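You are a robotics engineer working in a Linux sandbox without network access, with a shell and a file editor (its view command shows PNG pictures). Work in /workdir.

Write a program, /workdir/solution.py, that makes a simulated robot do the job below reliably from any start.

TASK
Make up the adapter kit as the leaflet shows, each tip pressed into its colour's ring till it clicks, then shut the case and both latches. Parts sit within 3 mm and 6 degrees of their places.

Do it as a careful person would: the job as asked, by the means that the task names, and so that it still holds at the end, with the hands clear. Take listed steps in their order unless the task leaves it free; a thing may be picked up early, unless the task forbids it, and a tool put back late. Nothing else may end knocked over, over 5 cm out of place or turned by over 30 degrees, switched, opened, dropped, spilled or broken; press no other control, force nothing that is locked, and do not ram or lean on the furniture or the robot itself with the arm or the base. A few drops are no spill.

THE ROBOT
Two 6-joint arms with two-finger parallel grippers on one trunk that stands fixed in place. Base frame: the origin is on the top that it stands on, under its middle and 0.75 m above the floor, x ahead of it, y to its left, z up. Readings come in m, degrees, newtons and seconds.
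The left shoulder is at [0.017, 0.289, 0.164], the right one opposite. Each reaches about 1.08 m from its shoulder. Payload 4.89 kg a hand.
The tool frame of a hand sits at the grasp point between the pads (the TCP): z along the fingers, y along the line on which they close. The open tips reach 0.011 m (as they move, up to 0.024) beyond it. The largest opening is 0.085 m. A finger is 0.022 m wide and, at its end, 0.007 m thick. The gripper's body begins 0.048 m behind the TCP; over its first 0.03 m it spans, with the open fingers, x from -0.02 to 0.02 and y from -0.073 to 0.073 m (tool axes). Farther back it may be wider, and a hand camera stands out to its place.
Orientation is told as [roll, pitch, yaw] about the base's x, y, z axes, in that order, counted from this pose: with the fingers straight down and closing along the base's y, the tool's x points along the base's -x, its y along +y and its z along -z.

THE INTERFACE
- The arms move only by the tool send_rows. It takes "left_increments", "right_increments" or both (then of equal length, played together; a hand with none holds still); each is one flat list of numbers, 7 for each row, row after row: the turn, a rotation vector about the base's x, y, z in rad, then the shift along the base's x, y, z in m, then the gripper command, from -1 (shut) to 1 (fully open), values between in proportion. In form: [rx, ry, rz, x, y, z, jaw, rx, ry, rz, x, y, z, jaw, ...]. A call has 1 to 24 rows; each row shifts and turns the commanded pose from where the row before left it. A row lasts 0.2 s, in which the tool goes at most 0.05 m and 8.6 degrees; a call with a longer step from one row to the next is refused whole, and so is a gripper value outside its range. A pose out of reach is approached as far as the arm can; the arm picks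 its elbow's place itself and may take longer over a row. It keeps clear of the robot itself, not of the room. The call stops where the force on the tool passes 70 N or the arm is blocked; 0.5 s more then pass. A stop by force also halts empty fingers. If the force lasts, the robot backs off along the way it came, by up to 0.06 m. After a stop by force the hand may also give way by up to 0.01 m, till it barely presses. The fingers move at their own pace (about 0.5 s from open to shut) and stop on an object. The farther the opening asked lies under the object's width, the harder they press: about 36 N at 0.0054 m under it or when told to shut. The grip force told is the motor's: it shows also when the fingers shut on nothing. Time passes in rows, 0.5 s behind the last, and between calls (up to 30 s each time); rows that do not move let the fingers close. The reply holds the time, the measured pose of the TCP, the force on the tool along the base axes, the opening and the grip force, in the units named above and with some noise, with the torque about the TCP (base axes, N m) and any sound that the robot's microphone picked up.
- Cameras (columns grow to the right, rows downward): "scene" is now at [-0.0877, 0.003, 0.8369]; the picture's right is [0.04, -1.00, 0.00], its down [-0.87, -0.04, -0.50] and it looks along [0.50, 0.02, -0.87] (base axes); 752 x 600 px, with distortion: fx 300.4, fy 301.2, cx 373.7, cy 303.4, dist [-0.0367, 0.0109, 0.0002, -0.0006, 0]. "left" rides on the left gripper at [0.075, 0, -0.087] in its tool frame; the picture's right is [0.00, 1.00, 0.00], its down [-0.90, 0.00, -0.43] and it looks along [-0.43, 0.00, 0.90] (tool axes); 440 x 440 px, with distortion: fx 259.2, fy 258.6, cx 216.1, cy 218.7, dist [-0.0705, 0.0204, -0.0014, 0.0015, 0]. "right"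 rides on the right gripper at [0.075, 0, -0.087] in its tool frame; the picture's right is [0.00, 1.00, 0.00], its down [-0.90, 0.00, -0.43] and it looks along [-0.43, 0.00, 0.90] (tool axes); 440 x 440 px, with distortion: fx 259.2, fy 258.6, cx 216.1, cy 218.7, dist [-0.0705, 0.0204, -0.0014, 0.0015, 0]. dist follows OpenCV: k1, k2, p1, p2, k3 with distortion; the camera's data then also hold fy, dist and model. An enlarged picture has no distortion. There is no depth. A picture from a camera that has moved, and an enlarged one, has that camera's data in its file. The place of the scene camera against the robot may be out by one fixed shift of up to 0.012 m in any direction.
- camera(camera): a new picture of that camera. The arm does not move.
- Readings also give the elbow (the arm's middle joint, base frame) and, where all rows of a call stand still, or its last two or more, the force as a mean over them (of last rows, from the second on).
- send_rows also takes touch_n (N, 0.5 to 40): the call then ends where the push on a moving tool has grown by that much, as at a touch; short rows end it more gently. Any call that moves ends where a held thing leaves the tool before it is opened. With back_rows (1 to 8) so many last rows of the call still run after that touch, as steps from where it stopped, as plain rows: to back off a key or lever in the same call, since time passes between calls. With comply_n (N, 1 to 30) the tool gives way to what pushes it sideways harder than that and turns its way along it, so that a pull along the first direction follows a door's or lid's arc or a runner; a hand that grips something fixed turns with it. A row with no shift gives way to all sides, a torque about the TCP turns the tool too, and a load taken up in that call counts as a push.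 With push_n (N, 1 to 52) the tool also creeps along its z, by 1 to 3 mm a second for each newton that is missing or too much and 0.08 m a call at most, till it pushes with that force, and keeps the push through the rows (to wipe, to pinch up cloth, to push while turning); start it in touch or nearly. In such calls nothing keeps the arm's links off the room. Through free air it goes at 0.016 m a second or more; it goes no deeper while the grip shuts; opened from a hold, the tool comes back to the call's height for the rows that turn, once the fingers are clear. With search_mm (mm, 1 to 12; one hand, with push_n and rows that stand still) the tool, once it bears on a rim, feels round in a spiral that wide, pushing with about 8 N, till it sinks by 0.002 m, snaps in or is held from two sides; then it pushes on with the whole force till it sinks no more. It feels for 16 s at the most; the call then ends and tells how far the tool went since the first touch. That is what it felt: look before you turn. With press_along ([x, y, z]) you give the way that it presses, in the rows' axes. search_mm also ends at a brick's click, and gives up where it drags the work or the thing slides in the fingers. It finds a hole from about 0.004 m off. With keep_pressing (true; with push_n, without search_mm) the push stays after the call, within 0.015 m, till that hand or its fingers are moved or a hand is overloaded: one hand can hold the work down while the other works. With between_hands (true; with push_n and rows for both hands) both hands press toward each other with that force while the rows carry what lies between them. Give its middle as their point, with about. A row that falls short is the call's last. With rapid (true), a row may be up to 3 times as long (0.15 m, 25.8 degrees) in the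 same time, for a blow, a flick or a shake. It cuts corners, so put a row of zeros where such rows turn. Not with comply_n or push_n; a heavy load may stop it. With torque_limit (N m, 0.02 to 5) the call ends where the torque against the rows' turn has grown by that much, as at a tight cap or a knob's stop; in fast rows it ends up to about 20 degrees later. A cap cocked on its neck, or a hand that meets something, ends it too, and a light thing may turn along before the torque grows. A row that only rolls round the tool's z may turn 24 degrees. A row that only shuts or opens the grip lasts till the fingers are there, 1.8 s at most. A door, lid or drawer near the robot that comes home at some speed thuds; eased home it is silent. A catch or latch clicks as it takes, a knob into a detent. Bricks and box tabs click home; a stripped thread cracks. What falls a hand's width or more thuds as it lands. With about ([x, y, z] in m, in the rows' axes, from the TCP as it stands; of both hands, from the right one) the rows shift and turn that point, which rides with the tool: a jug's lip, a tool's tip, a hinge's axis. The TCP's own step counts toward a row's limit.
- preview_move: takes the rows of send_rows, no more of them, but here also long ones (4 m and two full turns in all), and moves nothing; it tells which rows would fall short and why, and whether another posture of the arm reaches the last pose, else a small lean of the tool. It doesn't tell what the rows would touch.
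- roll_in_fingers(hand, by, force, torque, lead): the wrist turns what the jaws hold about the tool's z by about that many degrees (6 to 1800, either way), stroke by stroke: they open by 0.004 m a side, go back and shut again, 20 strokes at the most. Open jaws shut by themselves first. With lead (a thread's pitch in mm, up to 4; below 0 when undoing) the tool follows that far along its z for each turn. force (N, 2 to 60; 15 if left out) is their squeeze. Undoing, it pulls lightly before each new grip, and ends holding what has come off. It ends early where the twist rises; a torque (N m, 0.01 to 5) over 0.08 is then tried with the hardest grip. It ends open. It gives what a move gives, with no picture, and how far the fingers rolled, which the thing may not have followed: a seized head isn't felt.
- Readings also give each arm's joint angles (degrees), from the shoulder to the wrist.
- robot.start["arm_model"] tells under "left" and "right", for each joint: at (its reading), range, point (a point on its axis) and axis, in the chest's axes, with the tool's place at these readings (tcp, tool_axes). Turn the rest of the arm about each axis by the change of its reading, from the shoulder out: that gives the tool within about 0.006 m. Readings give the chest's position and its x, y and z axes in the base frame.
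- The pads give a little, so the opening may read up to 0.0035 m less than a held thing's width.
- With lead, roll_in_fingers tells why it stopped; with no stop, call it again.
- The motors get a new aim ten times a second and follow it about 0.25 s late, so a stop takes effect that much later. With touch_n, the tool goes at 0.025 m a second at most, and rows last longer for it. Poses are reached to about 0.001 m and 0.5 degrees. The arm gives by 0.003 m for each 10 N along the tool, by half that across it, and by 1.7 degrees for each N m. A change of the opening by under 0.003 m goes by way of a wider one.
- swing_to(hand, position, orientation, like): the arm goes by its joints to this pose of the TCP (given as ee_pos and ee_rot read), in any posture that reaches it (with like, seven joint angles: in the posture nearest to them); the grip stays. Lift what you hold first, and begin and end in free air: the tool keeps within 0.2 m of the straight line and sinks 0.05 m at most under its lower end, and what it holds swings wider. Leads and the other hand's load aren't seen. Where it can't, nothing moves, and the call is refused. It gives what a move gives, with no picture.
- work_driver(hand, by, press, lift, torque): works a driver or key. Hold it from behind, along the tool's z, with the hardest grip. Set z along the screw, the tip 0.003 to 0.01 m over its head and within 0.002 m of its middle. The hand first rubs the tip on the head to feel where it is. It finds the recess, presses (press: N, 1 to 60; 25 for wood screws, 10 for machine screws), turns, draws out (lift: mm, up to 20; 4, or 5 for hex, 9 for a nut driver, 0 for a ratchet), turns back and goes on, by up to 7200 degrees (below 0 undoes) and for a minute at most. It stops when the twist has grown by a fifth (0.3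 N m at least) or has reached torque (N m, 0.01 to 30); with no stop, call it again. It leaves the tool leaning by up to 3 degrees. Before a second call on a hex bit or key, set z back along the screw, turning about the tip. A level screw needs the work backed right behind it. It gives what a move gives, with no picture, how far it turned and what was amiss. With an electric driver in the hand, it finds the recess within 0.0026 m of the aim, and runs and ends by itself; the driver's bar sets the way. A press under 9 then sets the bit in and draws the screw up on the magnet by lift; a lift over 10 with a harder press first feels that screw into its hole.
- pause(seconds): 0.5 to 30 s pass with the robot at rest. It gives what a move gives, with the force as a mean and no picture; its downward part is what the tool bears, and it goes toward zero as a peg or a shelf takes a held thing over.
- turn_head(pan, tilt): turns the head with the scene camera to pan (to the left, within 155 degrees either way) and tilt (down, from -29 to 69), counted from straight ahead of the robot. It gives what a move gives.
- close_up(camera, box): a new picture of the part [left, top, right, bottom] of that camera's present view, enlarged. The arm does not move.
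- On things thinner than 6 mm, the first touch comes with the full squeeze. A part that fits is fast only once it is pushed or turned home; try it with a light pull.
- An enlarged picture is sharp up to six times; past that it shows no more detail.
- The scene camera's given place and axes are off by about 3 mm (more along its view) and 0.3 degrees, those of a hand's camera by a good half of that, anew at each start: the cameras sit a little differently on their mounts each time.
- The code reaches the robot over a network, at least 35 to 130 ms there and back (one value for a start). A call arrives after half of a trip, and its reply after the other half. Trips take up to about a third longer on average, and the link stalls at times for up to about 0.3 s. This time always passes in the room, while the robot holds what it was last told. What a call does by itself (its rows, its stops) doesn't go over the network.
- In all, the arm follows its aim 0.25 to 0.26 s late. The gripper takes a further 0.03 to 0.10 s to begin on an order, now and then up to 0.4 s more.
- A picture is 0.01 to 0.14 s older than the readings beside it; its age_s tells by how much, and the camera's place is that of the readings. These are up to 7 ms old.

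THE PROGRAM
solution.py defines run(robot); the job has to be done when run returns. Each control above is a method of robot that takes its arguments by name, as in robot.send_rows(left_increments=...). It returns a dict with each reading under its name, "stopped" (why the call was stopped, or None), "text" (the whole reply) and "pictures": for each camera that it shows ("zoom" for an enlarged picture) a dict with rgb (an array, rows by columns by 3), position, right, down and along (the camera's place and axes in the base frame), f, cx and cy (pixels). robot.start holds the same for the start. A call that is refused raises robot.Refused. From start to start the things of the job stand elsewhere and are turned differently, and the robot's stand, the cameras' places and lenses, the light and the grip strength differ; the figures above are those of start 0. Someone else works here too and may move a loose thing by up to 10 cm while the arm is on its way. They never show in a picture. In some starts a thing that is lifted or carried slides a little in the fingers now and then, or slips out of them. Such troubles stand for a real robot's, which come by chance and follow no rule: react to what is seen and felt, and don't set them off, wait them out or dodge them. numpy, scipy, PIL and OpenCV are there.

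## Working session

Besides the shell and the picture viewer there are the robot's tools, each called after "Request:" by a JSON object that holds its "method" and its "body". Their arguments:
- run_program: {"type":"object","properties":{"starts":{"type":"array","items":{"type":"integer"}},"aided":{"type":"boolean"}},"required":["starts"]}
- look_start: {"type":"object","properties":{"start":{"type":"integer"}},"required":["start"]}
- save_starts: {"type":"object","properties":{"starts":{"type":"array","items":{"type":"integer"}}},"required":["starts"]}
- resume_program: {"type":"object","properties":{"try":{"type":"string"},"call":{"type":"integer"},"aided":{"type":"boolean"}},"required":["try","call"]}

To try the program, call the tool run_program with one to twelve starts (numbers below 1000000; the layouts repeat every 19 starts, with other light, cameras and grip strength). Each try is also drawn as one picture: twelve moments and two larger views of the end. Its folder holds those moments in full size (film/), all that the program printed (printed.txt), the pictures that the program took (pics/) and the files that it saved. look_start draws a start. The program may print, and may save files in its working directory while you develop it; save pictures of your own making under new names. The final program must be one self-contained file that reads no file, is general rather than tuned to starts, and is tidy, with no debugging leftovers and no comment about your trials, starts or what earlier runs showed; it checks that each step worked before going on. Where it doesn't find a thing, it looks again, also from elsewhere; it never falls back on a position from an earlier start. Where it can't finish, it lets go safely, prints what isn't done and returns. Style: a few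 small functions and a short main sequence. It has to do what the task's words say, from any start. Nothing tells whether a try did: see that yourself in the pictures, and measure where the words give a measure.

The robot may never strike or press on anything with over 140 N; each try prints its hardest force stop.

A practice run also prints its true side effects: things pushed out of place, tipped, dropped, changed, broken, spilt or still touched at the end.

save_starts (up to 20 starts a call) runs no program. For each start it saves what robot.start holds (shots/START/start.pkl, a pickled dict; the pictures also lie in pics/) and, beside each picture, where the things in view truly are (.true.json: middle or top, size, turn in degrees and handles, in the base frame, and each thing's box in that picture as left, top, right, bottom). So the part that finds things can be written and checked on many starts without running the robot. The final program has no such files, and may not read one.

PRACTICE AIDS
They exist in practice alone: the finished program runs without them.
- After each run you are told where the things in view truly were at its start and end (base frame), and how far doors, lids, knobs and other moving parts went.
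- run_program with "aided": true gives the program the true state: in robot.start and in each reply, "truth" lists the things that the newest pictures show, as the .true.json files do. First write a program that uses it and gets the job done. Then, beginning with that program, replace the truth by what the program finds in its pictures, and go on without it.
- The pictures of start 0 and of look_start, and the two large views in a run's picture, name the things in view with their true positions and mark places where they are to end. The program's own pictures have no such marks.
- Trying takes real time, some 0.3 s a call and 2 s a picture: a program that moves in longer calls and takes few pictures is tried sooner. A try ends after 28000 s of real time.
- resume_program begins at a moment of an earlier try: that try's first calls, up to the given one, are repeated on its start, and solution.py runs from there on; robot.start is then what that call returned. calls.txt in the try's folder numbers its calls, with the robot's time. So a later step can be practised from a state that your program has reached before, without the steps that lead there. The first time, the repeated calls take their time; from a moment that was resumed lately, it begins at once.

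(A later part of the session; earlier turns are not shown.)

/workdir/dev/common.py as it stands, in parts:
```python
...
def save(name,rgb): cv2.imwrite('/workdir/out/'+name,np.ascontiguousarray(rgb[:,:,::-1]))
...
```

```bash
cd /workdir/dev; cat src/50_world.py; sed -n 1,170p src/70_steps.py
```

```text
# ---------------------------------------------------------------- what is where

class World:
    """What is known of the table and of the things on it."""

    def __init__(self, robot):
        self.arms, self.camera = [Arm(robot, side, self) for side in SIDES], Camera(robot, "scene")
        self.parts, self.clicked, self.shut, self.stands, self.lid = {}, set(), [], [], 108
        self.case, self.home, self.scene, self.clutter, self.end = None, None, None, None, None
        self.first_sight, self.novel = None, 0.4  # the table as it was at first, and where it differs now
        self.lost, self.bumped = {}, False  # where parts were last seen; whether an arm has run into something
        self.failures, self.daring = [], 0  # tool poses that did not work; how much of the safety margins to give up

    @property
    def packed(self):
        return [name for name, pose in self.parts.items()
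                if alike(name, pose, self.case @ seat(name), 2.5, 5) and (name in self.clicked or name not in TIPS)]

    def boxes(self, without=None):
        """Everything on the table but the clutter and what the hands hold; also where unseen parts might be."""
        if self.case is None:
            return [box((100, 750), (-700, 700), (0, 215))]
        lower, lid = case_boxes(self.case, self.lid)
        parts = [b for name, pose in self.parts.items() if name != without for b in SHAPES[name].boxes(pose)]
        return lower + lid + stand_boxes(*self.stands) + parts

    def missing(self):
        return [name for name in ORDER if name not in self.parts and all(
            not arm.held or arm.held.name != name for arm in self.arms)]

    def from_clutter(self, points):
        """Clutter stands within its outline in the scene picture, and cannot reach out of that."""
        if self.clutter is None:
            return np.ones(len(points))
        foot, sight = self.clutter.at(points * [1, 1, 0]), self.clutter.at(points) * (0.8 - points[:, 2:])
        return np.maximum.reduce([foot, sight, points[:, 2:] - np.array([0.08, 0.3])]).min(1) + self.daring

    def room(self, points, boxes):
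        """How far each point is from the table, its ends, its clutter, these boxes and parts not yet found."""
        x, y, z = points.T
        return np.minimum.reduce([distances(points, boxes), self.from_clutter(points),
                                  z - 0.045 * bool(self.missing()), 0.72 - x, 0.72 - abs(y)])

    def look(self, points, earlier=(), arms=None, away=0.1):
        """A hand camera's view of the points, from another side than the earlier views."""
        (_, joints), arm = min(((arm.viewpoint(points, earlier, away), arm) for arm in arms or self.arms),
                               key=lambda option: option[0][0])
        if joints is None:
            raise Trouble("no place to look from")
        arm.travel(joints)
        return arm.shoot(points, past_load=True)

    def ring_points(self):
        return apply(self.case, prism(rectangle(275, 50), FOAM, FOAM) * MM)

    def look_over(self):
        """Take in the whole table with the scene camera."""
        for arm in self.arms:
            arm.park()
        view = overview(self.camera)
        if self.scene:
            view.pose, view.white, self.novel = self.scene.pose, self.scene.white, novelty(view, self.first_sight)
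            case, share = find_case(view) if self.lid else find_shut_case(view, self.case)
            if share > 0.3 and np.greater(gap(case, self.case), (3 * MM, 1)).any():
                self.move_case(case)
        else:
            self.case, share = find_case(view)
            if share < 0.3:
                raise Trouble("the case is not to be seen")
            view.white, self.first_sight = foam_colour(view, self.case), view.smoothed(2)
        self.scene, self.end = view, blank(view)
        self.map_table()

    def move_case(self, case):
        for name in self.packed:
            self.parts[name] = case @ inverse(self.case) @ self.parts[name]
        self.case = case

    def measure_case(self):
        """Find the case again, which may have been moved."""
        for _ in range(2):
            views = []
            for _ in range(2):
                views.append(self.look(self.ring_points(), views, away=0.13))
            start, _ = find_case(views[0], heading(self.case) + np.arange(-12, 13, 3))
            case, shares = refine(RING_ROW, start, views, FLAT, covers=self.boxes())
            if min(shares) > 0.4:
                return self.move_case(case)
            self.look_over()
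        raise Trouble("the case is not to be seen")

    def map_table(self):
        self.stands = find_stands(self.scene, self.case, self.lid)
        self.clutter = find_clutter(self.scene, self.boxes())
        self.scene.forget()

    def calibrate(self):
        """Measure on the row of rings how the cameras truly sit."""
        rough, points = self.case, apply(self.case, prism(rectangle(280, 90), FOAM, FOAM) * MM)
        for arm in self.arms:
            views = []
            for count in range(1, 8):
                views.append(self.look(points, views, [arm], 0.15))
                case, error, good = find_mounting(views, self.case) if count > 2 else (None, None, [])
                if len(good) > 2:
                    break
            else:
                raise Trouble("the %s camera does not find the rings" % arm.side)
            arm.camera.error, self.case = error, case
            arm.camera.white = np.mean([foam_colour(view, pose) for view, pose in good], axis=0)
        seen = self.scene.pose = shift(*change(rough, self.case)[:3]) @ self.scene.pose
        v, _ = fit(RING_ROW, [self.scene], lambda u: [seen @ inverse(seen @ twist(u)) @ self.case],
                   (0.008,) * 3 + (0.005,) * 3, (3, 2, 1.3, 1))
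        self.scene.pose, self.home = seen @ twist(v), self.case
        self.map_table()

    def free(self, view, name, dismissed):
        """For each pixel, how ready one is to believe that it shows this part."""
        size = view.rgb.shape[1::-1]
        ground = view.at_height(np.dstack(np.meshgrid(*[np.linspace(0, n - 1, n // 5) for n in size])), 0)
        apart = self.clutter.sample(self.clutter.project(ground))[..., 0] + 0.045 * (name in ("brick", "lead"))
        free = ramp(apart, 0, 0.005) * ramp(ground[..., 1], 0.56, 0.52) * ramp(ground[..., 1] - self.end, 0, 0.01)
        free = cv2.resize(np.float32(free), size)
        lower, lid = case_boxes(self.case, self.lid)
        busy = corners(lower) + [apply(self.stands[1], TRAY.points)] * (name in (*HEADS, "white"))
        free *= np.where(silhouette(view, busy, 3 * MM), self.novel if view is self.scene else 0.4, 1)
        parts = [apply(pose, piece) for other, pose in self.parts.items() for piece in SHAPES[other].pieces]
        ring = [apply(self.case, RING_ROW.pieces[list(TIPS).index(name)])] if name in TIPS else []
        robot = [ball(s[:3], s[3] + 0.012) for s in FEET]
        free[silhouette(view, corners(lid + view.covers) + parts + ring + robot + dismissed, 1.5 * MM)] = 0
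        return free

    def inspect(self, name, near, wide=False):
        """Look closely at what may be this part or one like it, or else all around. Returns the fit, if it is one."""
        names = [head for head in HEADS if head == name or head not in self.packed] if name in HEADS else [name]
        views, typical = [], TYPICAL[kind(name)]
        for count in range(1, 6):
            try:
                views.append(self.look(around(name, near, 0.055 if wide else 0.013), views))
            except Trouble as trouble:
                return print(trouble)
            if count > 1:
                found, lead = recognise(names, views, near, self.boxes(without=name), wide)
                if wide and found.score > 0.55 * typical:
                    return self.inspect(name, found.pose)
                if found.score > (0.88, 0.8, 0.72, 0.6)[count - 2] * typical and lead > 0.1 - 0.02 * count:
                    return found
                if found.score > 0.45 * typical and not wide:
                    near = found.pose
                elif count > 2 or found.score < 0.1 * typical:
                    return None

    def shows(self, view, name, spread, within):
        """Whether the view shows the part within so many mm of where it is believed to be."""
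        covers = self.boxes(without=name)
        pose, _ = refine(SHAPES[name], self.parts[name], [view], spread, covers=covers)
        clear = rate(name, pose, [view], covers) > 0.45 * TYPICAL[kind(name)]
        return clear and alike(name, pose, self.parts[name], within, 5)

    def relocate(self, name):
        """Measure anew where a part is, or count it as missing."""
        found = self.inspect(name, self.parts[name])
        self.lost[name] = self.parts.pop(name)
        if found:
            self.parts[found.name] = found.pose

    def sweep(self, points):
        """Views from the hand cameras that between them show these points, as far as they can be shown."""
        _, lid = case_boxes(self.case, self.lid)
        while len(points):
            apart = np.linalg.norm(points - points[0], axis=1)
            try:
                view = self.look(np.vstack([points[apart < 0.13], ball(points[0], 0.04)]), away=0.16)
                unseen = hidden(view.eye, points, lid) | ~view.inside(view.project(points), 20)
                points = points[(apart > 0.03) & unseen]
                yield view
            except Trouble:
                points = points[apart > 0.03]

    def searches(self):
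        """Views to search in, each with the least score that is worth a closer look."""
        yield self.scene, 0.35
        grid = np.mgrid[0.13:0.52:0.02, -0.49:0.5:0.02, 0.02:0.03:1].reshape(3, -1).T
        lower, lid = case_boxes(self.case, self.lid)
        grid = grid[(self.from_clutter(grid) > 0) & (distances(grid, lower + lid) > 0.008)]
        grid = grid[(np.linalg.norm(grid[:, None] - FEET[:, :3], axis=2) > FEET[:, 3] + 0.01).all(1)]
        for points, least in ((grid[hidden(self.scene.eye, grid, lid)], 0.42), (grid, 0.25)):
            yield from ((view, least) for view in self.sweep(points))
            yield self.scene, 0.14

    def survey(self, wanted):
        """Search for the parts whose places are not known, till the wanted ones are found."""
        rejected = collections.defaultdict(list)
        for view, least in self.searches() if set(wanted) - set(self.parts) else []:
            for name in self.missing():
                dismissed = rejected[name if name in TIPS else kind(name)]
                for _ in range(5 if name in HEADS else 2):
                    score, near = spot(view, name, self.free(view, name, dismissed))
                    if score < least:
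                        break
                    found = self.inspect(name, near)
                    if not found or found.name in self.parts:
                        dismissed.append(ball(near[:3, 3], np.ptp(SHAPES[name].points[:, 1]) / 2 + 0.006))
                    if found:
                        self.parts[found.name] = found.pose
                    if name in self.parts:
                        break
            if set(wanted) <= set(self.parts):
                break
        self.clutter = find_clutter(self.scene, self.boxes())
        self.scene.forget()

    def find_again(self, names):
        """Search for parts that have gone: where they were lost, all over the table, and in their own seats."""
        self.look_over()
        for name in set(self.missing()) & set(self.lost):
            found = self.inspect(name, shift(*self.lost[name][:2, 3], 0.025), wide=True)
            if found:
                self.parts[found.name] = found.pose
        self.survey(names)
        for name in set(names) - set(self.parts):
            self.parts[name] = self.case @ seat(name)
            self.relocate(name)
        if set(names) - set(self.parts):
            raise Trouble("not to be seen: " + ", ".join(name for name in names if name not in self.parts))


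# ---------------------------------------------------------------- packing

SLIDING = (0.0007, 0.0007, 0.003, 0.035, 0.035, 0.015)  # how a part may be off in the fingers, or in its seat


def take(world, name, plan):
    """Pick a part up."""
    arm, part, width = plan.arm, plan.pick.part, plan.grip.width
    tool, arm.jaw = part @ plan.grip.tool, plan.pick.opening
    world.failures.append(tool)  # till the hand has got there
    arm.travel(plan.pick.joints)
    world.failures.pop()
    if not world.shows(arm.shoot(around(name, part)), name, FLAT, 1.5):
        world.relocate(name)
        if name not in world.parts or not alike(name, world.parts[name], part, 1.5, 4):
            raise Trouble("the %s has moved" % name)
        arm.travel(plan.pick.joints)
    if arm.lower(tool, 3) < 2.5 * MM:
        arm.grip(0)
        least, more = (0.3, 4 * MM) if plan.grip.askew else (0.88, 2 * MM)
        if least * width - 2 * MM < arm.opening < width + more:
            miss = change(np.eye(4), inverse(tool) @ arm.pose) * [1, 0, 1, 0, 1, 0]  # the pads set the rest right
            arm.held = Held(name, inverse(plan.grip.tool @ twist(miss)), arm.opening, plan.pick)
            del world.parts[name]
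            world.clicked.discard(name)
            return arm.rise()
    world.failures.append(tool)
    arm.grip(plan.pick.opening)
    arm.rise()
    world.relocate(name)
    raise Trouble("the fingers did not get hold of the %s" % name)


def carry(arm, name, joints):
    """Take the held part to a posture."""
    if arm.holds():
        arm.travel(joints)
    if not arm.holds():
        raise Trouble("the %s has slipped out of the fingers" % name)


def let_go(world, arm, opening):
    if arm.holds():
        world.parts[arm.held.name], arm.held = arm.pose @ arm.held.pose, None
    arm.grip(opening)
    arm.rise()


def set_down(world, arm, name, way):
    """Set the held part down outside the case."""
    carry(arm, name, way.joints)
    arm.lower(way.part @ inverse(arm.held.pose), 2.5, slow=10, beyond=3)
    let_go(world, arm, way.opening)
    if name not in world.parts:
        raise Trouble("the %s has slipped out of the fingers" % name)
    world.relocate(name)


def put_back(world):
    """Return whatever a hand still holds to where it was taken; it will be taken in another way next time."""
    for arm in world.arms:
        if arm.holds():
            world.failures.append(arm.held.source.part @ inverse(arm.held.pose))
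            set_down(world, arm, arm.held.name, arm.held.source)


def in_hand(arm, name, view):
    """See how the held part sits in the fingers, where it may have slid."""
    if not arm.holds(0.85):
        raise Trouble("the %s has shifted in the fingers" % name)
    held = arm.pose @ arm.held.pose
    poses = [held] + [refine(SHAPES[name], shift(z=slide * MM) @ held, [view], SLIDING, (2, 1.3, 0.8, 0.6))[0]
                      for slide in range(-9, 7, 3)]
    score, seen = max(((rate(name, pose, [view], []) / (1 + 60 * gap(pose, held)[0]), pose) for pose in poses),
                      key=lambda option: option[0])
    if score > 0.28 * TYPICAL[kind(name)] and not alike(name, seen, held, 2, 2.5):
        arm.held = arm.held._replace(pose=inverse(arm.pose) @ seen)


def line_up(world, arm, name, way):
    """Bring the held part over its seat, and see that the case is still where it was."""
    place = inverse(world.case) @ way.part
    carry(arm, name, way.joints)
    held = arm.pose @ arm.held.pose
    view = arm.shoot(np.vstack([world.ring_points(), around(name, held)]))
    case, (share,) = refine(RING_ROW, world.case, [view], FLAT, covers=world.boxes() + SHAPES[name].boxes(held))
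    if share < 0.4 or gap(case @ place, way.part)[0] > 1.2 * MM:
        world.measure_case()
        if gap(world.case @ place, way.part)[0] > 8 * MM:
            raise Trouble("the case has moved")
        carry(arm, name, way.joints)
        view = arm.shoot(around(name, arm.pose @ arm.held.pose))
    in_hand(arm, name, view)


def press_in(arm, name, goal):
    """Lower the held part into its pocket, or press it into its ring. True if it went home."""
    def home():
        return arm.holds() and ("snap" in arm.heard if name in TIPS else arm.pose[2, 3] < goal[2, 3] + 4 * MM)

    arm.heard = ""
    height = arm.lower(goal, 10 if name in TIPS else 6, slow=14, beyond=3)
    if arm.holds(0.85) and not home() and height < 16 * MM:  # it stands on the rim
        arm.play([arm.aim], push_n=10, search_mm=3, press_along=[0, 0, -1])
        arm.aim = arm.pose
    return home()


def seat_part(world, arm, name, way):
    """Put the held part in its place in the case."""
    place = inverse(world.case) @ way.part
    for _ in range(2):
        line_up(world, arm, name, way._replace(part=world.case @ place))
        goal = world.case @ place @ inverse(arm.held.pose)
        if press_in(arm, name, goal):
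            let_go(world, arm, way.opening)
            world.parts[name] = world.case @ place
            world.clicked.add(name)
            return check(world, name, arm.shoot(around(name, world.parts[name])))
        arm.rise()
    world.failures.append(goal)
    raise Trouble("the %s does not go in" % name)


def check(world, name, view):
    """Look closer at a part, unless the view shows it in its place."""
    if not world.shows(view, name, SLIDING, 2.5):
        world.measure_case()
        world.relocate(name)


def move_part(world, names):
    """Make the next move toward packing one of these parts."""
    def cost():
        return min(choose(world, name)[0].cost for name in names)

    name, plan, seats = next_move(world, names)
    if plan.cost > 20 and tip_lid(world, names, cost):
        return
    if plan.arm:
        take(world, name, plan)
        (seat_part if seats else set_down)(world, plan.arm, name, plan.put)
    elif not push_case(world, cost):
        raise Trouble("there is no way to get at: " + ", ".join(names))


def pack(world, names):
    """Pack the parts of one step of the leaflet. Gives up once the same trouble has come up four times."""
    troubles = collections.Counter()
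    for _ in range(10 + 4 * len(names)):
        todo = [name for name in names if name not in world.packed]
        if not todo or 4 in troubles.values():
            break
        try:
            put_back(world)
            if all(name in world.parts for name in todo):
                move_part(world, todo)
            else:
                world.find_again(todo)
        except Exception as trouble:
            print(trouble)
            troubles[str(trouble)] += 1
        world.daring = 0
    if not set(names) <= set(world.packed):
        raise Trouble("a step of the leaflet cannot be finished")


# ---------------------------------------------------------------- working the case
```

```bash
cd /workdir/dev; cat src/40_motion.py src/20_kit.py; cat tails/full.py tails/dbg.py
```

```text
# ---------------------------------------------------------------- moving the arms

class Arm:
    def __init__(self, robot, side, world):
        self.robot, self.side, self.world = robot, side, world
        self.read(robot.start)
        self.aim, self.jaw, self.held, self.heard, self.stopped = self.pose, self.opening, None, "", None
        self.camera = Camera(robot, side)
        self.camera.offset = self.camera.whole.eye - apply(self.pose, LENS)
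        self.lens = inverse(self.pose) @ shift(*-self.camera.offset) @ self.camera.whole.pose

    def read(self, reply):
        self.pose = shift(*reply[self.side + "_ee_pos"])
        self.pose[:3, :3] = Rotation.from_euler("xyz", reply[self.side + "_ee_rot"], degrees=True).as_matrix()
        self.pose = self.pose @ DOWN
        self.opening, self.force = reply[self.side + "_opening"], np.array(reply[self.side + "_wrist_force"])
        joints = arm_joints(self.side, self.pose, slack=12)
        self.joints = self.joints if joints is None else joints

    def play(self, poses, **options):
        """Go through the poses, one row each; False if the arm did not get to the last."""
        for first in range(0, len(poses), 24):
            part = poses[first:first + 24]
            steps = [change(a, b) for a, b in zip([self.aim] + part, part)]
            rows = [float(x) for v in steps for x in (*v[3:], *v[:3], np.clip(self.jaw / 0.0425 - 1, -1, 1))]
            reply = self.robot.send_rows(**{self.side + "_increments": rows}, **options)
            self.read(reply)
            self.stopped = reply["stopped"]
            self.heard += "".join(line for line in reply["text"].splitlines() if "heard" in line)
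            if self.stopped or "out of reach" in reply["text"] or gap(self.pose, part[-1])[0] > 15 * MM:
                self.aim = self.pose
                if "left the tool" in str(self.stopped) and not options:  # no reason to stay half way
                    self.holds()
                    return self.play(poses[np.argmin([np.dot(gap(self.pose, T), (160, 1)) for T in poses]):])
                return False
            self.aim = changed(part[-1], 0.3 * np.any(steps) * change(part[-1], self.pose))  # most of a miss is chance
        return True

    def line(self, goal, step=0.04, **options):
        distance, angle = gap(self.aim, goal)
        count = int(max(distance / step, angle / 8)) + 1
        way = change(self.aim, goal)
        return self.play([changed(self.aim, way * (k + 1) / count) for k in range(count)], **options)

    def lower(self, goal, force, slow=8, beyond=0):
        """Come down on the goal, slowly for the last mm, till something is touched. Returns the height left."""
        self.line(above(goal, 0.035))
        heights = np.r_[np.arange(30, slow, -5), np.linspace(slow, -beyond, int((slow + beyond) / 1.5) + 1)]
        self.play([above(goal, height * MM) for height in heights], touch_n=force)
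        return self.pose[2, 3] - goal[2, 3]

    def rise(self):
        self.line(above(self.aim), step=0.02)

    def grip(self, opening):
        self.jaw = opening
        self.play([self.aim])

    def holds(self, share=0):
        """Whether the fingers hold a part, with at least this share of the width by which they took it."""
        if self.held and self.opening < 2 * MM:
            self.world.lost[self.held.name], self.held = self.pose, None
        return bool(self.held) and self.opening > share * self.held.width

    def load(self):
        """Spheres for the fingertips and for what they hold, in the tool's frame."""
        ends = beads([0, -self.jaw / 2, 0.01], [0, self.jaw / 2, 0.01], 0.018)
        if not self.held:
            return ends
        points = apply(self.held.pose, skin(SHAPES[self.held.name].bounds, 0.03))
        return np.vstack([ends, np.c_[points, np.full(len(points), 0.004)]])

    def slack(self, joints, other, boxes, load=None):
        """How much more room than it needs the arm has in this posture; with a load, also its gripper."""
        T, upper, fore, wrist, gripper = arm_spheres(self.side, joints)
        hand = np.vstack([wrist, gripper])
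        free = np.vstack([fore, wrist] if load is None else [fore, hand, carried(T, load)])
        every = np.vstack([upper, fore, hand])
        return min(min(spacing(hand, upper) - 0.036, spacing(every, other) - 0.038) + min(self.world.daring, 0.012),
                   spacing(every, TRUNK) - 0.012,
                   (self.world.room(free[:, :3], boxes) - free[:, 3]).min() - 0.015,
                   (distances(upper[-16:, :3], boxes) - upper[-16:, 3]).min() - 0.02)

    def other(self, parked=False):
        """Spheres for the other arm."""
        arm = next(a for a in self.world.arms if a is not self)
        return np.vstack(arm_spheres(arm.side, PARKED if parked else arm.joints)[1:])

    def between(self, a, b):
        """Postures from a to b that are one row apart."""
        poses = [arm_frames(self.side, q)[0] for q in np.linspace(a, b, 9)]
        widest = max(max(d / 0.044, angle / 7.6) for d, angle in map(gap, poses, poses[1:]))
        return list(np.linspace(a, b, int(8 * widest) + 2)[1:])

    def route(self, goal):
        """A clear way to the goal posture: by way of raised postures if need be, or else of random ones."""
        around, ends = (self.other(), self.world.boxes(), self.load()), [self.joints, goal]
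        stops = ends + [PARKED] + [np.r_[PARKED[:5], q[5]] for q in ends]
        stops += [arm_joints(self.side, shift(-near, 0, rise) @ arm_frames(self.side, q)[0] @ shift(z=-back))
                  for q in ends for near, rise, back in DETOURS]
        stops = [q for q in stops if q is not None]
        tight = [min(self.slack(q, *around) - 0.002, 0) for q in ends]

        @functools.lru_cache(None)
        def spare(i, j):
            least = min([tight[k] for k in (i, j) if k < 2], default=0)
            return min(self.slack(q, *around) for q in self.between(stops[i], stops[j])) - least

        for least, more in ((0, 0), (0, 40), (-0.012, 0), (-0.012, 80)):
            tries = CHANCE.choice(stops, more) + CHANCE.normal(size=(more, 6)) * 14
            tries = [arm_joints(self.side, arm_frames(self.side, q)[0]) for q in tries]
            stops += [q for q in tries if q is not None and self.slack(q, *around) > 0.01]
            way = shortest(stops, lambda i, j: spare(i, j) >= least)
            if way:
                return [q for a, b in zip(way, way[1:]) for q in self.between(a, b)]
        raise Trouble("no clear way for the %s arm" % self.side)

    def travel(self, goal):
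        """Go to a posture through free air, with the other arm out of the way."""
        for arm in self.world.arms:
            if arm is not self and goal is not PARKED:
                arm.park()
        care = {"touch_n": 8} if self.world.daring > 0.012 or self.world.bumped else {}
        if not self.play([arm_frames(self.side, q)[0] for q in self.route(goal)], **care):
            self.world.bumped |= bool(self.stopped)
            raise Trouble("the %s arm was stopped on its way" % self.side)

    def park(self):
        if effort(self.joints, PARKED) > 5:
            self.travel(PARKED)

    def shoot(self, points, past_load=False):
        covers = [(self.pose @ frame, half + MM) for frame, half in finger_boxes(self.opening)]
        if past_load and self.held:
            covers += SHAPES[self.held.name].boxes(self.pose @ self.held.pose)
        return self.camera.shoot(self.pose @ self.lens, points, covers)

    def viewpoint(self, points, earlier=(), away=0.1):
        """The cost and posture of a good look at the points, from another side than the earlier views."""
        middle, other, boxes, options = points.mean(0), self.other(parked=True), self.world.boxes(), []
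        tall = [b for b in boxes if b[0][2, 3] > 0.06]
        around = [b for b in boxes if distances(middle[None], [b])[0] > 0.005]
        for yaw, (pitch, roll), more in itertools.product(range(0, 360, 30), LEANS, (0, 0.06, 0.14)):
            T = shift(*middle) @ turn("z", yaw) @ turn("y", pitch) @ turn("x", roll) @ DOWN @ shift(z=-away - more)
            joints, eye = arm_joints(self.side, T), (T @ self.lens)[:3, 3]
            if joints is not None:
                apart = min([angle_between(eye - middle, view.eye - middle) for view in earlier], default=90)
                steep = angle_between(eye - middle, [0, 0, 1])
                cost = effort(self.joints, joints) + 12 * max(38 - apart, 0) + 1500 * more + 4 * max(steep - 30, 0)
                options.append((cost, joints, eye))
        choice = np.inf, None
        for cost, joints, eye in sorted(options, key=lambda o: o[0]):
            if cost < choice[0] and not hidden(eye, middle[None], tall)[0]:
                slack = self.slack(joints, other, boxes, self.load())
                cost += 6000 * max(0.015 - slack, 0) + 300 * hidden(eye, middle[None] + [0, 0, 0.005], around)[0]
                cost += 1500 * hidden(eye, points, tall).mean()
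                if slack > 0 and cost < choice[0]:
                    choice = cost, joints
        return choice


HOVER = 0.06
CHANCE = np.random.default_rng(0)
DETOURS = [(0, 0.05, 0), (0, 0.12, 0), (0, 0.25, 0), (0.07, 0.08, 0), (0, 0.03, 0.1)]
LEANS = [(0, 0), (20, 0), (-15, 0), (0, 22), (0, -22), (42, 0), (20, 35), (20, -35), (-32, 0), (60, 0)]


def above(tool, height=HOVER):
    """The pose from which the open fingers come down around a part."""
    up = np.array([0, 0, 1]) - tool[2, 1] * tool[:3, 1]
    return shift(*height * up / np.linalg.norm(up)) @ tool


def effort(a, b):
    return np.linalg.norm((a - b) * [1.5, 1.5, 1.2, 0.7, 0.7, 0.4])


def shortest(stops, clear):
    """The shortest chain of postures from the first stop to the second whose links are clear; None if none is."""
    queue, reached = [(0, 0, [0])], set()
    while queue:
        _, length, way = heapq.heappop(queue)
        if way[-1] not in reached and (len(way) == 1 or clear(*way[-2:])):
            if way[-1] == 1:
                return [stops[k] for k in way]
            reached.add(way[-1])
            for k, stop in enumerate(stops):
                longer = length + effort(stops[way[-1]], stop) + 1
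                heapq.heappush(queue, (longer + effort(stop, stops[1]), longer, way + [k]))


# ---------------------------------------------------------------- the kit's shapes, in mm

def prism(corners, bottom, top):
    return np.array([[x, y, z] for x, y in corners for z in (bottom, top)], float)


def circle(radius, x=0.0, y=0.0, count=24):
    angles = np.linspace(0, 2 * np.pi, count, endpoint=False)
    return np.c_[x + radius * np.cos(angles), y + radius * np.sin(angles)]


def rectangle(length, width, x=0.0, y=0.0, angle=0.0, corner=0.0):
    centres = np.array([[1, 1], [-1, 1], [-1, -1], [1, -1]]) * (np.array([length, width]) / 2 - corner)
    arcs = [circle(corner, *centre)[6 * k:6 * k + 7] for k, centre in enumerate(centres)]
    return (np.vstack(arcs) if corner else centres) @ turn("z", angle)[:2, :2].T + [x, y]


def rounded(length, width, height, corner):
    layers = [(corner * (1 - np.cos(a)), height / 2 - corner * (1 - np.sin(a))) for a in np.radians([0, 30, 60, 89])]
    return np.vstack([prism(rectangle(length - 2 * inset, width - 2 * inset, corner=corner - inset), -z, z)
                      for inset, z in layers])


class Shape:
    """A thing made of convex pieces, whose outlines show in a picture. The first piece is its body."""

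    def __init__(self, *pieces):
        self.pieces = [np.float64(piece) * MM for piece in pieces]
        self.points = np.vstack(self.pieces)
        self.solids = [ConvexHull(piece).equations for piece in self.pieces if np.ptp(piece, axis=0).min() > 0]
        self.bounds = [box(*zip(piece.min(0), piece.max(0))) for piece in pieces]

    def boxes(self, pose):
        return [(pose @ frame, half) for frame, half in self.bounds]

    def hides(self, eye, points):
        """Which of these points on it are behind one of its own pieces."""
        out = np.zeros(len(points), bool)
        for faces in self.solids:
            start = faces[:, :3] @ eye + faces[:, 3] + 0.25 * MM
            way = (points - eye) @ faces[:, :3].T + 1e-12
            cut = -start / way
            enter, leave = np.where(way < 0, cut, 0).max(1), np.where(way > 0, cut, 1).min(1)
            out |= enter < np.minimum(leave, 1)
        return out


def mains_head(*pins):
    return Shape(rounded(38, 34, 20.4, 2.8), *pins)


def barrel_tip(pin):
    body = np.vstack([prism(circle(5.95), -11.5, 10.6), prism(circle(5.3), 11.5, 11.5)])
    shape = Shape(body, prism(circle(pin / 2), -21.5, -11.5), prism(circle(5.9), -4.3, -4.3))
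    shape.bounds[::2] = [box((-5.7, 5.7), (-2.7, 2.7), (-11.5, 11.5), turn("z", angle)) for angle in (0, 60)]
    shape.bounds.append(box((-5.7, 5.7), (-2.7, 2.7), (-11.5, 11.5), turn("z", 120)))
    return shape


FOAM, LID_TOP = 19.3, 63.5
LATCHES = {"first latch": -80, "second latch": 80}
TIPS = dict(white=3.0, yellow=3.5, orange=4.0, red=4.5, pink=4.8, purple=5.0, blue=5.5, teal=6.0, green=6.3, black=6.5)
RINGS = {colour: 26 * k - 117.0 for k, colour in enumerate(TIPS)}
POCKETS = {"brick": (-68, 116.5), "lead": (69.3, 116.5), "car plug": (99.2, 51.7),
           "EU": (-110.6, 51.8), "UK": (-60.8, 51.8), "US": (-11.1, 51.8), "AU": (38.3, 51.8)}
SHAPES = {
    "brick": Shape(rounded(110, 46, 30.3, 4), prism(rectangle(107.6, 43.6, corner=2.8), 14.1, 14.1)),
    "lead": Shape(np.vstack([prism(rectangle(99.5 - 2 * inset, 33.3 - 2 * inset, corner=16.6 - inset), -z, z)
                             for inset, z in ((0, 9), (0.9, 11.1), (3, 12))]),
                  prism(rectangle(9.5, 32.6), -10.8, 11.8)),
    "car plug": Shape(rounded(38.4, 22.7, 23, 2.3) - [14.9, 0, 0],
                      np.vstack([prism(circle(10), 4, 23.5), prism(circle(6), 29, 29)])[:, ::-1],
                      prism(circle(2.3), 29, 33.7)[:, ::-1]),
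    "EU": mains_head(prism([(17.1, 0), (12.2, 6.7), (-12.2, 6.7), (-17.1, 0), (-12.2, -6.7), (12.2, -6.7)], 10, 20),
                     *[prism(circle(2, x, 0, 8), 20, 38.2) for x in (-9.5, 9.5)]),
    "UK": mains_head(prism(rectangle(3.8, 7.8, 0, 10.6), 10, 31.8),
                     *[prism(rectangle(6.2, 3.8, x, -11.5), 10, 27.7) for x in (-11, 11)]),
    "US": mains_head(*[prism(rectangle(1.3, 6.2, x, 0), 10, 25.9) for x in (-6.4, 6.4)]),
    "AU": mains_head(*[prism(rectangle(1.4, 6.2, 6.9 * s, 0, 30 * s), 10, 26.7) for s in (-1, 1)]),
    **{colour: barrel_tip(pin) for colour, pin in TIPS.items()}}
HEADS = ("EU", "UK", "US", "AU")
HEAD_BODY = mains_head()
RING_ROW = Shape(*[prism(circle(10.25, x, count=48), FOAM, FOAM) for x in RINGS.values()])
SHUT_CASE = Shape(prism(rectangle(286, 194.5, 0, 65.7), 0, LID_TOP))
HOLES = list(itertools.product((-80, -40, 0, 40, 80), (-75, -20)))
BOARD = Shape(prism(rectangle(230, 210), 0, 16), *[prism(circle(4, x, y), 16, 16) for x, y in HOLES])
TRAY = Shape(prism(rectangle(220, 170, corner=12), 12, 12))
PAINT = {"white": (1.53, 1.5, 1.5), "yellow": (1.6, 1.32, 0.29), "orange": (1.67, 0.77, 0.26),  # the foam is 1
         "red": (1.42, 0.28, 0.29), "pink": (1.73, 1.03, 1.32), "purple": (0.83, 0.4, 1.2), "blue": (0.1, 0.53, 1.42),
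         "teal": (0.03, 1.35, 1.45), "green": (0.03, 1.0, 0.42), "black": (0.27, 0.27, 0.28),
         "wood": (1.26, 0.8, 0.24), "shade": (0.95, 0.52, 0.14), "board": (1.07, 0.84, 0.6), "case": (0.25, 0.42, 0.6)}


LEAFLET = (("lead", "brick"), ("UK", "EU"), ("US", "AU"), ("car plug",),
           ("pink", "red", "orange", "yellow", "white"), ("black", "green", "teal", "blue", "purple"))
ORDER = sum(LEAFLET, ())
TYPICAL = {"brick": 0.7, "lead": 0.52, "car plug": 0.62, "head": 0.77, "tip": 0.6}  # the score of a true fit


def kind(name):
    return "tip" if name in TIPS else "head" if name in HEADS else name


def seat(name):
    """Where a part belongs, in the frame of the case."""
    if name in TIPS:
        return shift(RINGS[name] * MM, 0, 30.3 * MM)
    return shift(*np.array(POCKETS[name]) * MM, 8.2 * MM - SHAPES[name].points[:, 2].min())


def around(name, pose, margin=0.013):
    """Points that frame a part in a picture."""
    return ball(pose[:3, 3], np.linalg.norm(SHAPES[name].points, axis=1).max() + margin)


def spins(name):
    """The turns that leave a part as it was."""
    if name == "car plug":
        return [turn("x", angle) for angle in range(0, 360, 90)]
    return [turn("z", angle) for angle in range(0, 360, 15 if name in TIPS else 360 if name in ("UK", "AU") else 180)]


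def misfit(name, A, B):
    """Distance and angle between two poses of a part, as far as they can be told apart."""
    if name in TIPS:
        return gap(A, B)[0], angle_between(A[:3, 2], B[:3, 2])
    return min((gap(A @ T, B) for T in spins(name)), key=lambda g: g[1])


def alike(name, A, B, distance, angle):
    return np.less(misfit(name, A, B), (distance * MM, angle)).all()

TRACE=['recognise','World.inspect','World.look_over','World.measure_case','World.survey','World.find_again','Arm.lower','choose','next_move','push_case','tip_lid','take','set_down','press_in','seat_part','carry','in_hand','swing_lid','shut_latch','pack','find_shut_case','move_part','put_back','World.calibrate']
import sys as _sys
def _truth(name,pose):
    t=R.truth.get(name)
    if not t or len(R.calls)-t['call']>1: return ''
    if name=='case': return f"truth-belief {np.round((np.array(t['centre'])-apply(pose,[0,0.062,0]))[:2]*1000,1).tolist()} yaw {t.get('yaw')}/{heading(pose):.1f}"
    pts=SHAPES[name].points; c=apply(pose,(pts.min(0)+pts.max(0))/2)
    return f"truth-belief {np.round((np.array(t['centre'])-c)*1000,1).tolist()} tilt {t.get('tilt')}/{angle_between(pose[:3,2],[0,0,1]):.0f} yaw {t.get('yaw')}/{heading(pose):.0f}"
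_refine,_rate=refine,rate
def refine(shape,pose,*a,**k):
    r=_refine(shape,pose,*a,**k); who=_sys._getframe(1).f_code.co_name
    if who in ('shows','line_up','measure_case'):
        v=change(pose,r[0]); name=next((n for n in SHAPES if SHAPES[n] is shape),'case')
        say('    fit',who,name,np.round(v[:3]*1000,1).tolist(),np.round(np.degrees(v[3:]),1).tolist(),np.round(r[1],2).tolist(),_truth(name,pose))
    return r
def rate(name,pose,*a):
    r=_rate(name,pose,*a)
    if _sys._getframe(1).f_code.co_name in ('shows','line_up'): say('    rate',name,round(r,2))
    return r
_play=Arm.play
def play(s,poses,**k):
    r=_play(s,poses,**k)
    if k or not r: say('    play',s.side[0],len(poses),k,r,'miss',np.round(change(poses[-1],s.pose)[:3]*1000,1).tolist(),'F',s.force.tolist(),'open',s.opening)
    return r
Arm.play=play
_inspect=World.inspect
def inspect(s,name,near,**k):
    r=_inspect(s,name,near,**k)
    if r: say('    found',r.name,round(r.score,2),_truth(r.name,r.pose))
    return r
World.inspect=inspect
_in_hand=in_hand
def in_hand(arm,name,view):
    before=arm.pose@arm.held.pose; _in_hand(arm,name,view); after=arm.pose@arm.held.pose
    say('    hand',name,np.round(change(before,after)[:3]*1000,1).tolist(),_truth(name,after))


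# ---- development harness
import pickle, time, traceback, sys
NAME={'white power brick':'brick','tied white lead':'lead','black car plug':'car plug','round pin mains head':'EU','three pin mains head':'UK','flat pin mains head':'US','slant pin mains head':'AU','kit case':'case',**{c+' barrel tip':c for c in TIPS}}
class Rec:
    def __init__(s,r): s.r=r; s.calls=[]; s.start=r.start; s.Refused=r.Refused; s.truth={}; s.t=0; s.note(r.start)
    def note(s,reply):
        s.t=reply.get('time',s.t)
        for t in reply.get('truth') or []: s.truth[NAME.get(t['name'],t['name'])]=dict(t,call=len(s.calls))
    def __getattr__(s,n):
        def f(**k):
            reply=getattr(s.r,n)(**k); s.note(reply)
            c=dict(reply); c['pictures']={a:dict(p,rgb=cv2.imencode('.png',p['rgb'])[1]) for a,p in (reply.get('pictures') or {}).items()}
            s.calls.append((n,k,c))
            if reply.get('stopped') or 'heard' in reply['text']: say('   ',n,{a:b for a,b in k.items() if 'incr' not in a},'stopped:',str(reply.get('stopped')).split(';')[0][:90],[l for l in reply['text'].splitlines() if 'heard' in l])
            return reply
        return f
LINES=[]; R=None; W=[]
def say(*a):
    LINES.append(f"{len(R.calls):4d} {R.t:4.0f} "+' '.join(str(x) for x in a))
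    if type(R.r).__name__=='Fake': print(LINES[-1])
    else: open('log.txt','a').write(LINES[-1]+'\n')
def P(T): return f"[{' '.join('%.1f'%(1000*x) for x in T[:3,3])} y{heading(T):.0f} t{angle_between(T[:3,2],[0,0,1]):.0f}]"
def show(x):
    if isinstance(x,np.ndarray): return P(x) if x.shape==(4,4) else np.round(x,3).tolist() if x.size<8 else '..'
    if isinstance(x,float): return round(x,3)
    if isinstance(x,Plan): return x.arm and f'Plan({x.arm.side} {x.grip.cost:.1f}+{x.pick.cost:.1f}+{x.put.cost:.1f} p{angle_between(x.grip.tool[:3,2],[0,0,-1]):.0f} w{x.grip.width*1000:.0f} o{x.pick.opening*1000:.0f})'
    if isinstance(x,Way): return '_'
    if isinstance(x,(list,tuple)): return "("+",".join(str(show(y)) for y in x)+")" if len(x)<5 else '..'
    if isinstance(x,Arm): return x.side
    return x if isinstance(x,(str,int,bool,type(None))) else '_'
def traced(f,label):
    def g(*a,**k):
        t=time.process_time()
        try: r=f(*a,**k)
        except Trouble as e: say(label,show(a),'TROUBLE',e); raise
        except Exception as e: say(label,show(a),'CRASH',traceback.format_exc()[-1500:]); raise
        t=time.process_time()-t
        say(label,show(a),'->',show(r),f'{t:.0f}s' if t>3 else ''); return r
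    return g
for n in TRACE:
    if '.' in n: c,m=n.split('.'); setattr(globals()[c],m,traced(getattr(globals()[c],m),m))
    else: globals()[n]=traced(globals()[n],n)
_init=World.__init__
def init(s,*a): W.append(s); _init(s,*a)
World.__init__=init
_run=run
def run(robot):
    global R
    R=Rec(robot); t0=time.time(); c0=time.process_time()
    try: _run(R)
    finally:
        print('real',round(time.time()-t0),'cpu',round(time.process_time()-c0),'calls',len(R.calls),'troubles',sum('TROUBLE' in l for l in LINES))
        if type(robot).__name__!='Fake':
            open('log.txt','w').write('\n'.join(LINES)+'\n'); pickle.dump((dict(R.start),R.calls),open('tape.pkl','wb'))
```

```bash
cd /workdir/runs/036_start104; python3 - <<'E'
from PIL import Image
import glob
fs=['film/09_949s.png','film/10_1083s.png','film/11_1245s.png']
ims=[Image.open(f).convert('RGB') for f in fs]
print(ims[0].size)
W=Image.new('RGB',(3*600,600))
for i,im in enumerate(ims):
    W.paste(im.crop((230,180,530,480)).resize((600,600),Image.LANCZOS),(600*i,0))
import numpy as np
a=np.array(W).astype(float)*1.8
Image.fromarray(a.clip(0,255).astype('uint8')).save('/workdir/out/o.png')
E
```

```text
(640, 400)
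```

View /workdir/out/o.png

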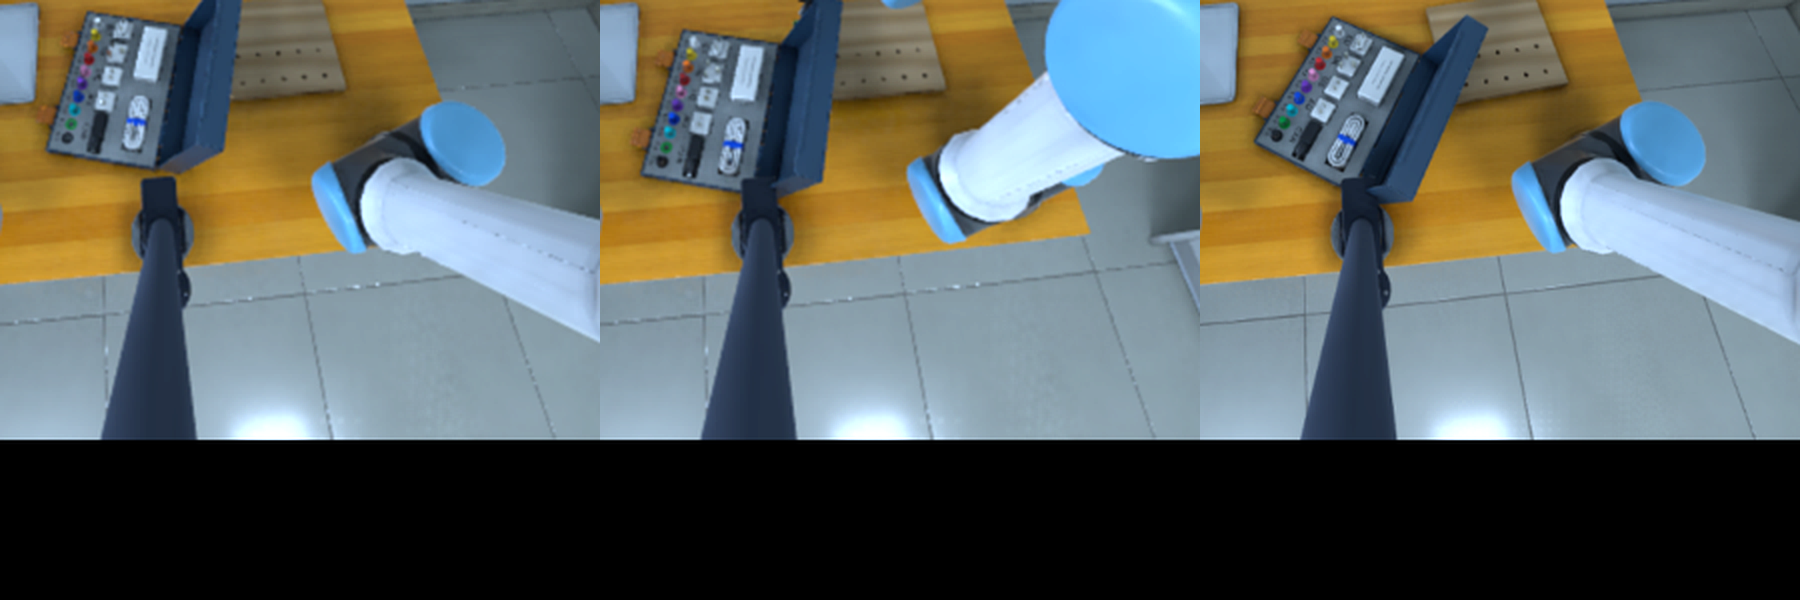

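```bash
cd /workdir/runs/036_start104; sed -n 365,430p calls.txt | tr '\n' ';'; ls pics | grep png | tail -62 | tr '\n' ' '; cat /workdir/dev/sheet2.py
```

```text
365 907.7 s send_rows;366 907.8 s close_up;367 908.7 s send_rows;368 912.7 s send_rows;369 913.7 s send_rows;370 915.0 s send_rows;371 915.1 s close_up;372 948.7 s send_rows;373 951.5 s send_rows;374 952.2 s send_rows;375 955.0 s send_rows;376 956.2 s send_rows;377 957.6 s send_rows;378 959.8 s send_rows;379 959.9 s close_up;380 962.5 s send_rows;381 962.5 s close_up;382 975.4 s send_rows;383 975.5 s close_up;384 976.4 s send_rows;385 979.1 s send_rows;386 980.1 s send_rows;387 981.5 s send_rows;388 986.1 s send_rows;389 986.2 s close_up;390 987.1 s send_rows;391 990.9 s send_rows;392 992.3 s send_rows;393 993.5 s send_rows;394 993.5 s close_up;395 1028.5 s send_rows;396 1032.5 s send_rows;397 1033.3 s send_rows;398 1036.1 s send_rows;399 1041.4 s send_rows;400 1043.2 s send_rows;401 1044.6 s send_rows;402 1048.6 s send_rows;403 1048.7 s close_up;404 1048.7 s close_up;405 1048.8 s close_up;406 1048.9 s close_up;407 1049.0 s close_up;408 1049.0 s close_up;409 1083.2 s send_rows;410 1083.3 s close_up;411 1084.2 s send_rows;412 1087.1 s send_rows;413 1088.1 s send_rows;414 1089.5 s send_rows;415 1093.5 s send_rows;416 1094.3 s send_rows;417 1097.5 s send_rows;418 1098.4 s send_rows;419 1099.8 s send_rows;420 1101.5 s send_rows;421 1101.5 s close_up;422 1105.6 s send_rows;423 1105.6 s close_up;424 1114.2 s send_rows;425 1117.2 s send_rows;426 1117.2 s close_up;427 1126.8 s send_rows;428 1126.8 s close_up;429 1126.9 s close_up;430 1127.0 s close_up;356_zoom.png 361_zoom.png 368_zoom.png 373_zoom.png 377_zoom.png 383_zoom.png 388_zoom.png 392_zoom.png 399_zoom.png 404_zoom.png 407_zoom.png 413_zoom.png 418_zoom.png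 427_zoom.png 429_zoom.png 431_zoom.png 437_zoom.png 442_zoom.png 452_zoom.png 453_zoom.png 454_zoom.png 455_zoom.png 456_zoom.png 457_zoom.png 460_zoom.png 471_zoom.png 473_zoom.png 476_zoom.png 478_zoom.png 479_zoom.png 480_zoom.png 481_zoom.png 482_zoom.png 483_zoom.png 485_zoom.png 488_zoom.png 490_zoom.png 492_zoom.png 494_zoom.png 505_zoom.png 507_zoom.png 509_zoom.png 516_zoom.png 522_zoom.png 528_zoom.png 529_zoom.png 530_zoom.png 531_zoom.png 532_zoom.png 533_zoom.png 539_zoom.png 540_zoom.png 541_zoom.png 542_zoom.png 543_zoom.png 544_zoom.png 550_zoom.png 551_zoom.png 552_zoom.png 553_zoom.png 554_zoom.png 555_zoom.png import sys
from common import *
run=sys.argv[1]; idx=[int(a) for a in sys.argv[4:]]; cols=int(sys.argv[2]); k=float(sys.argv[3])
ims=[]
for i in idx:
    f=glob.glob(f'/workdir/runs/{run}/pics/{i:03d}_*.png')
    if f: im=cv2.resize(u8(cv2.imread(f[0])[:,:,::-1],1.3),None,fx=k,fy=k,interpolation=cv2.INTER_AREA); cv2.putText(im,str(i),(3,16),0,0.6,(255,0,0),2); ims.append(im)
if os.path.exists('/workdir/out/o.png'): os.remove('/workdir/out/o.png')
save('o.png',tile(ims,cols))
```

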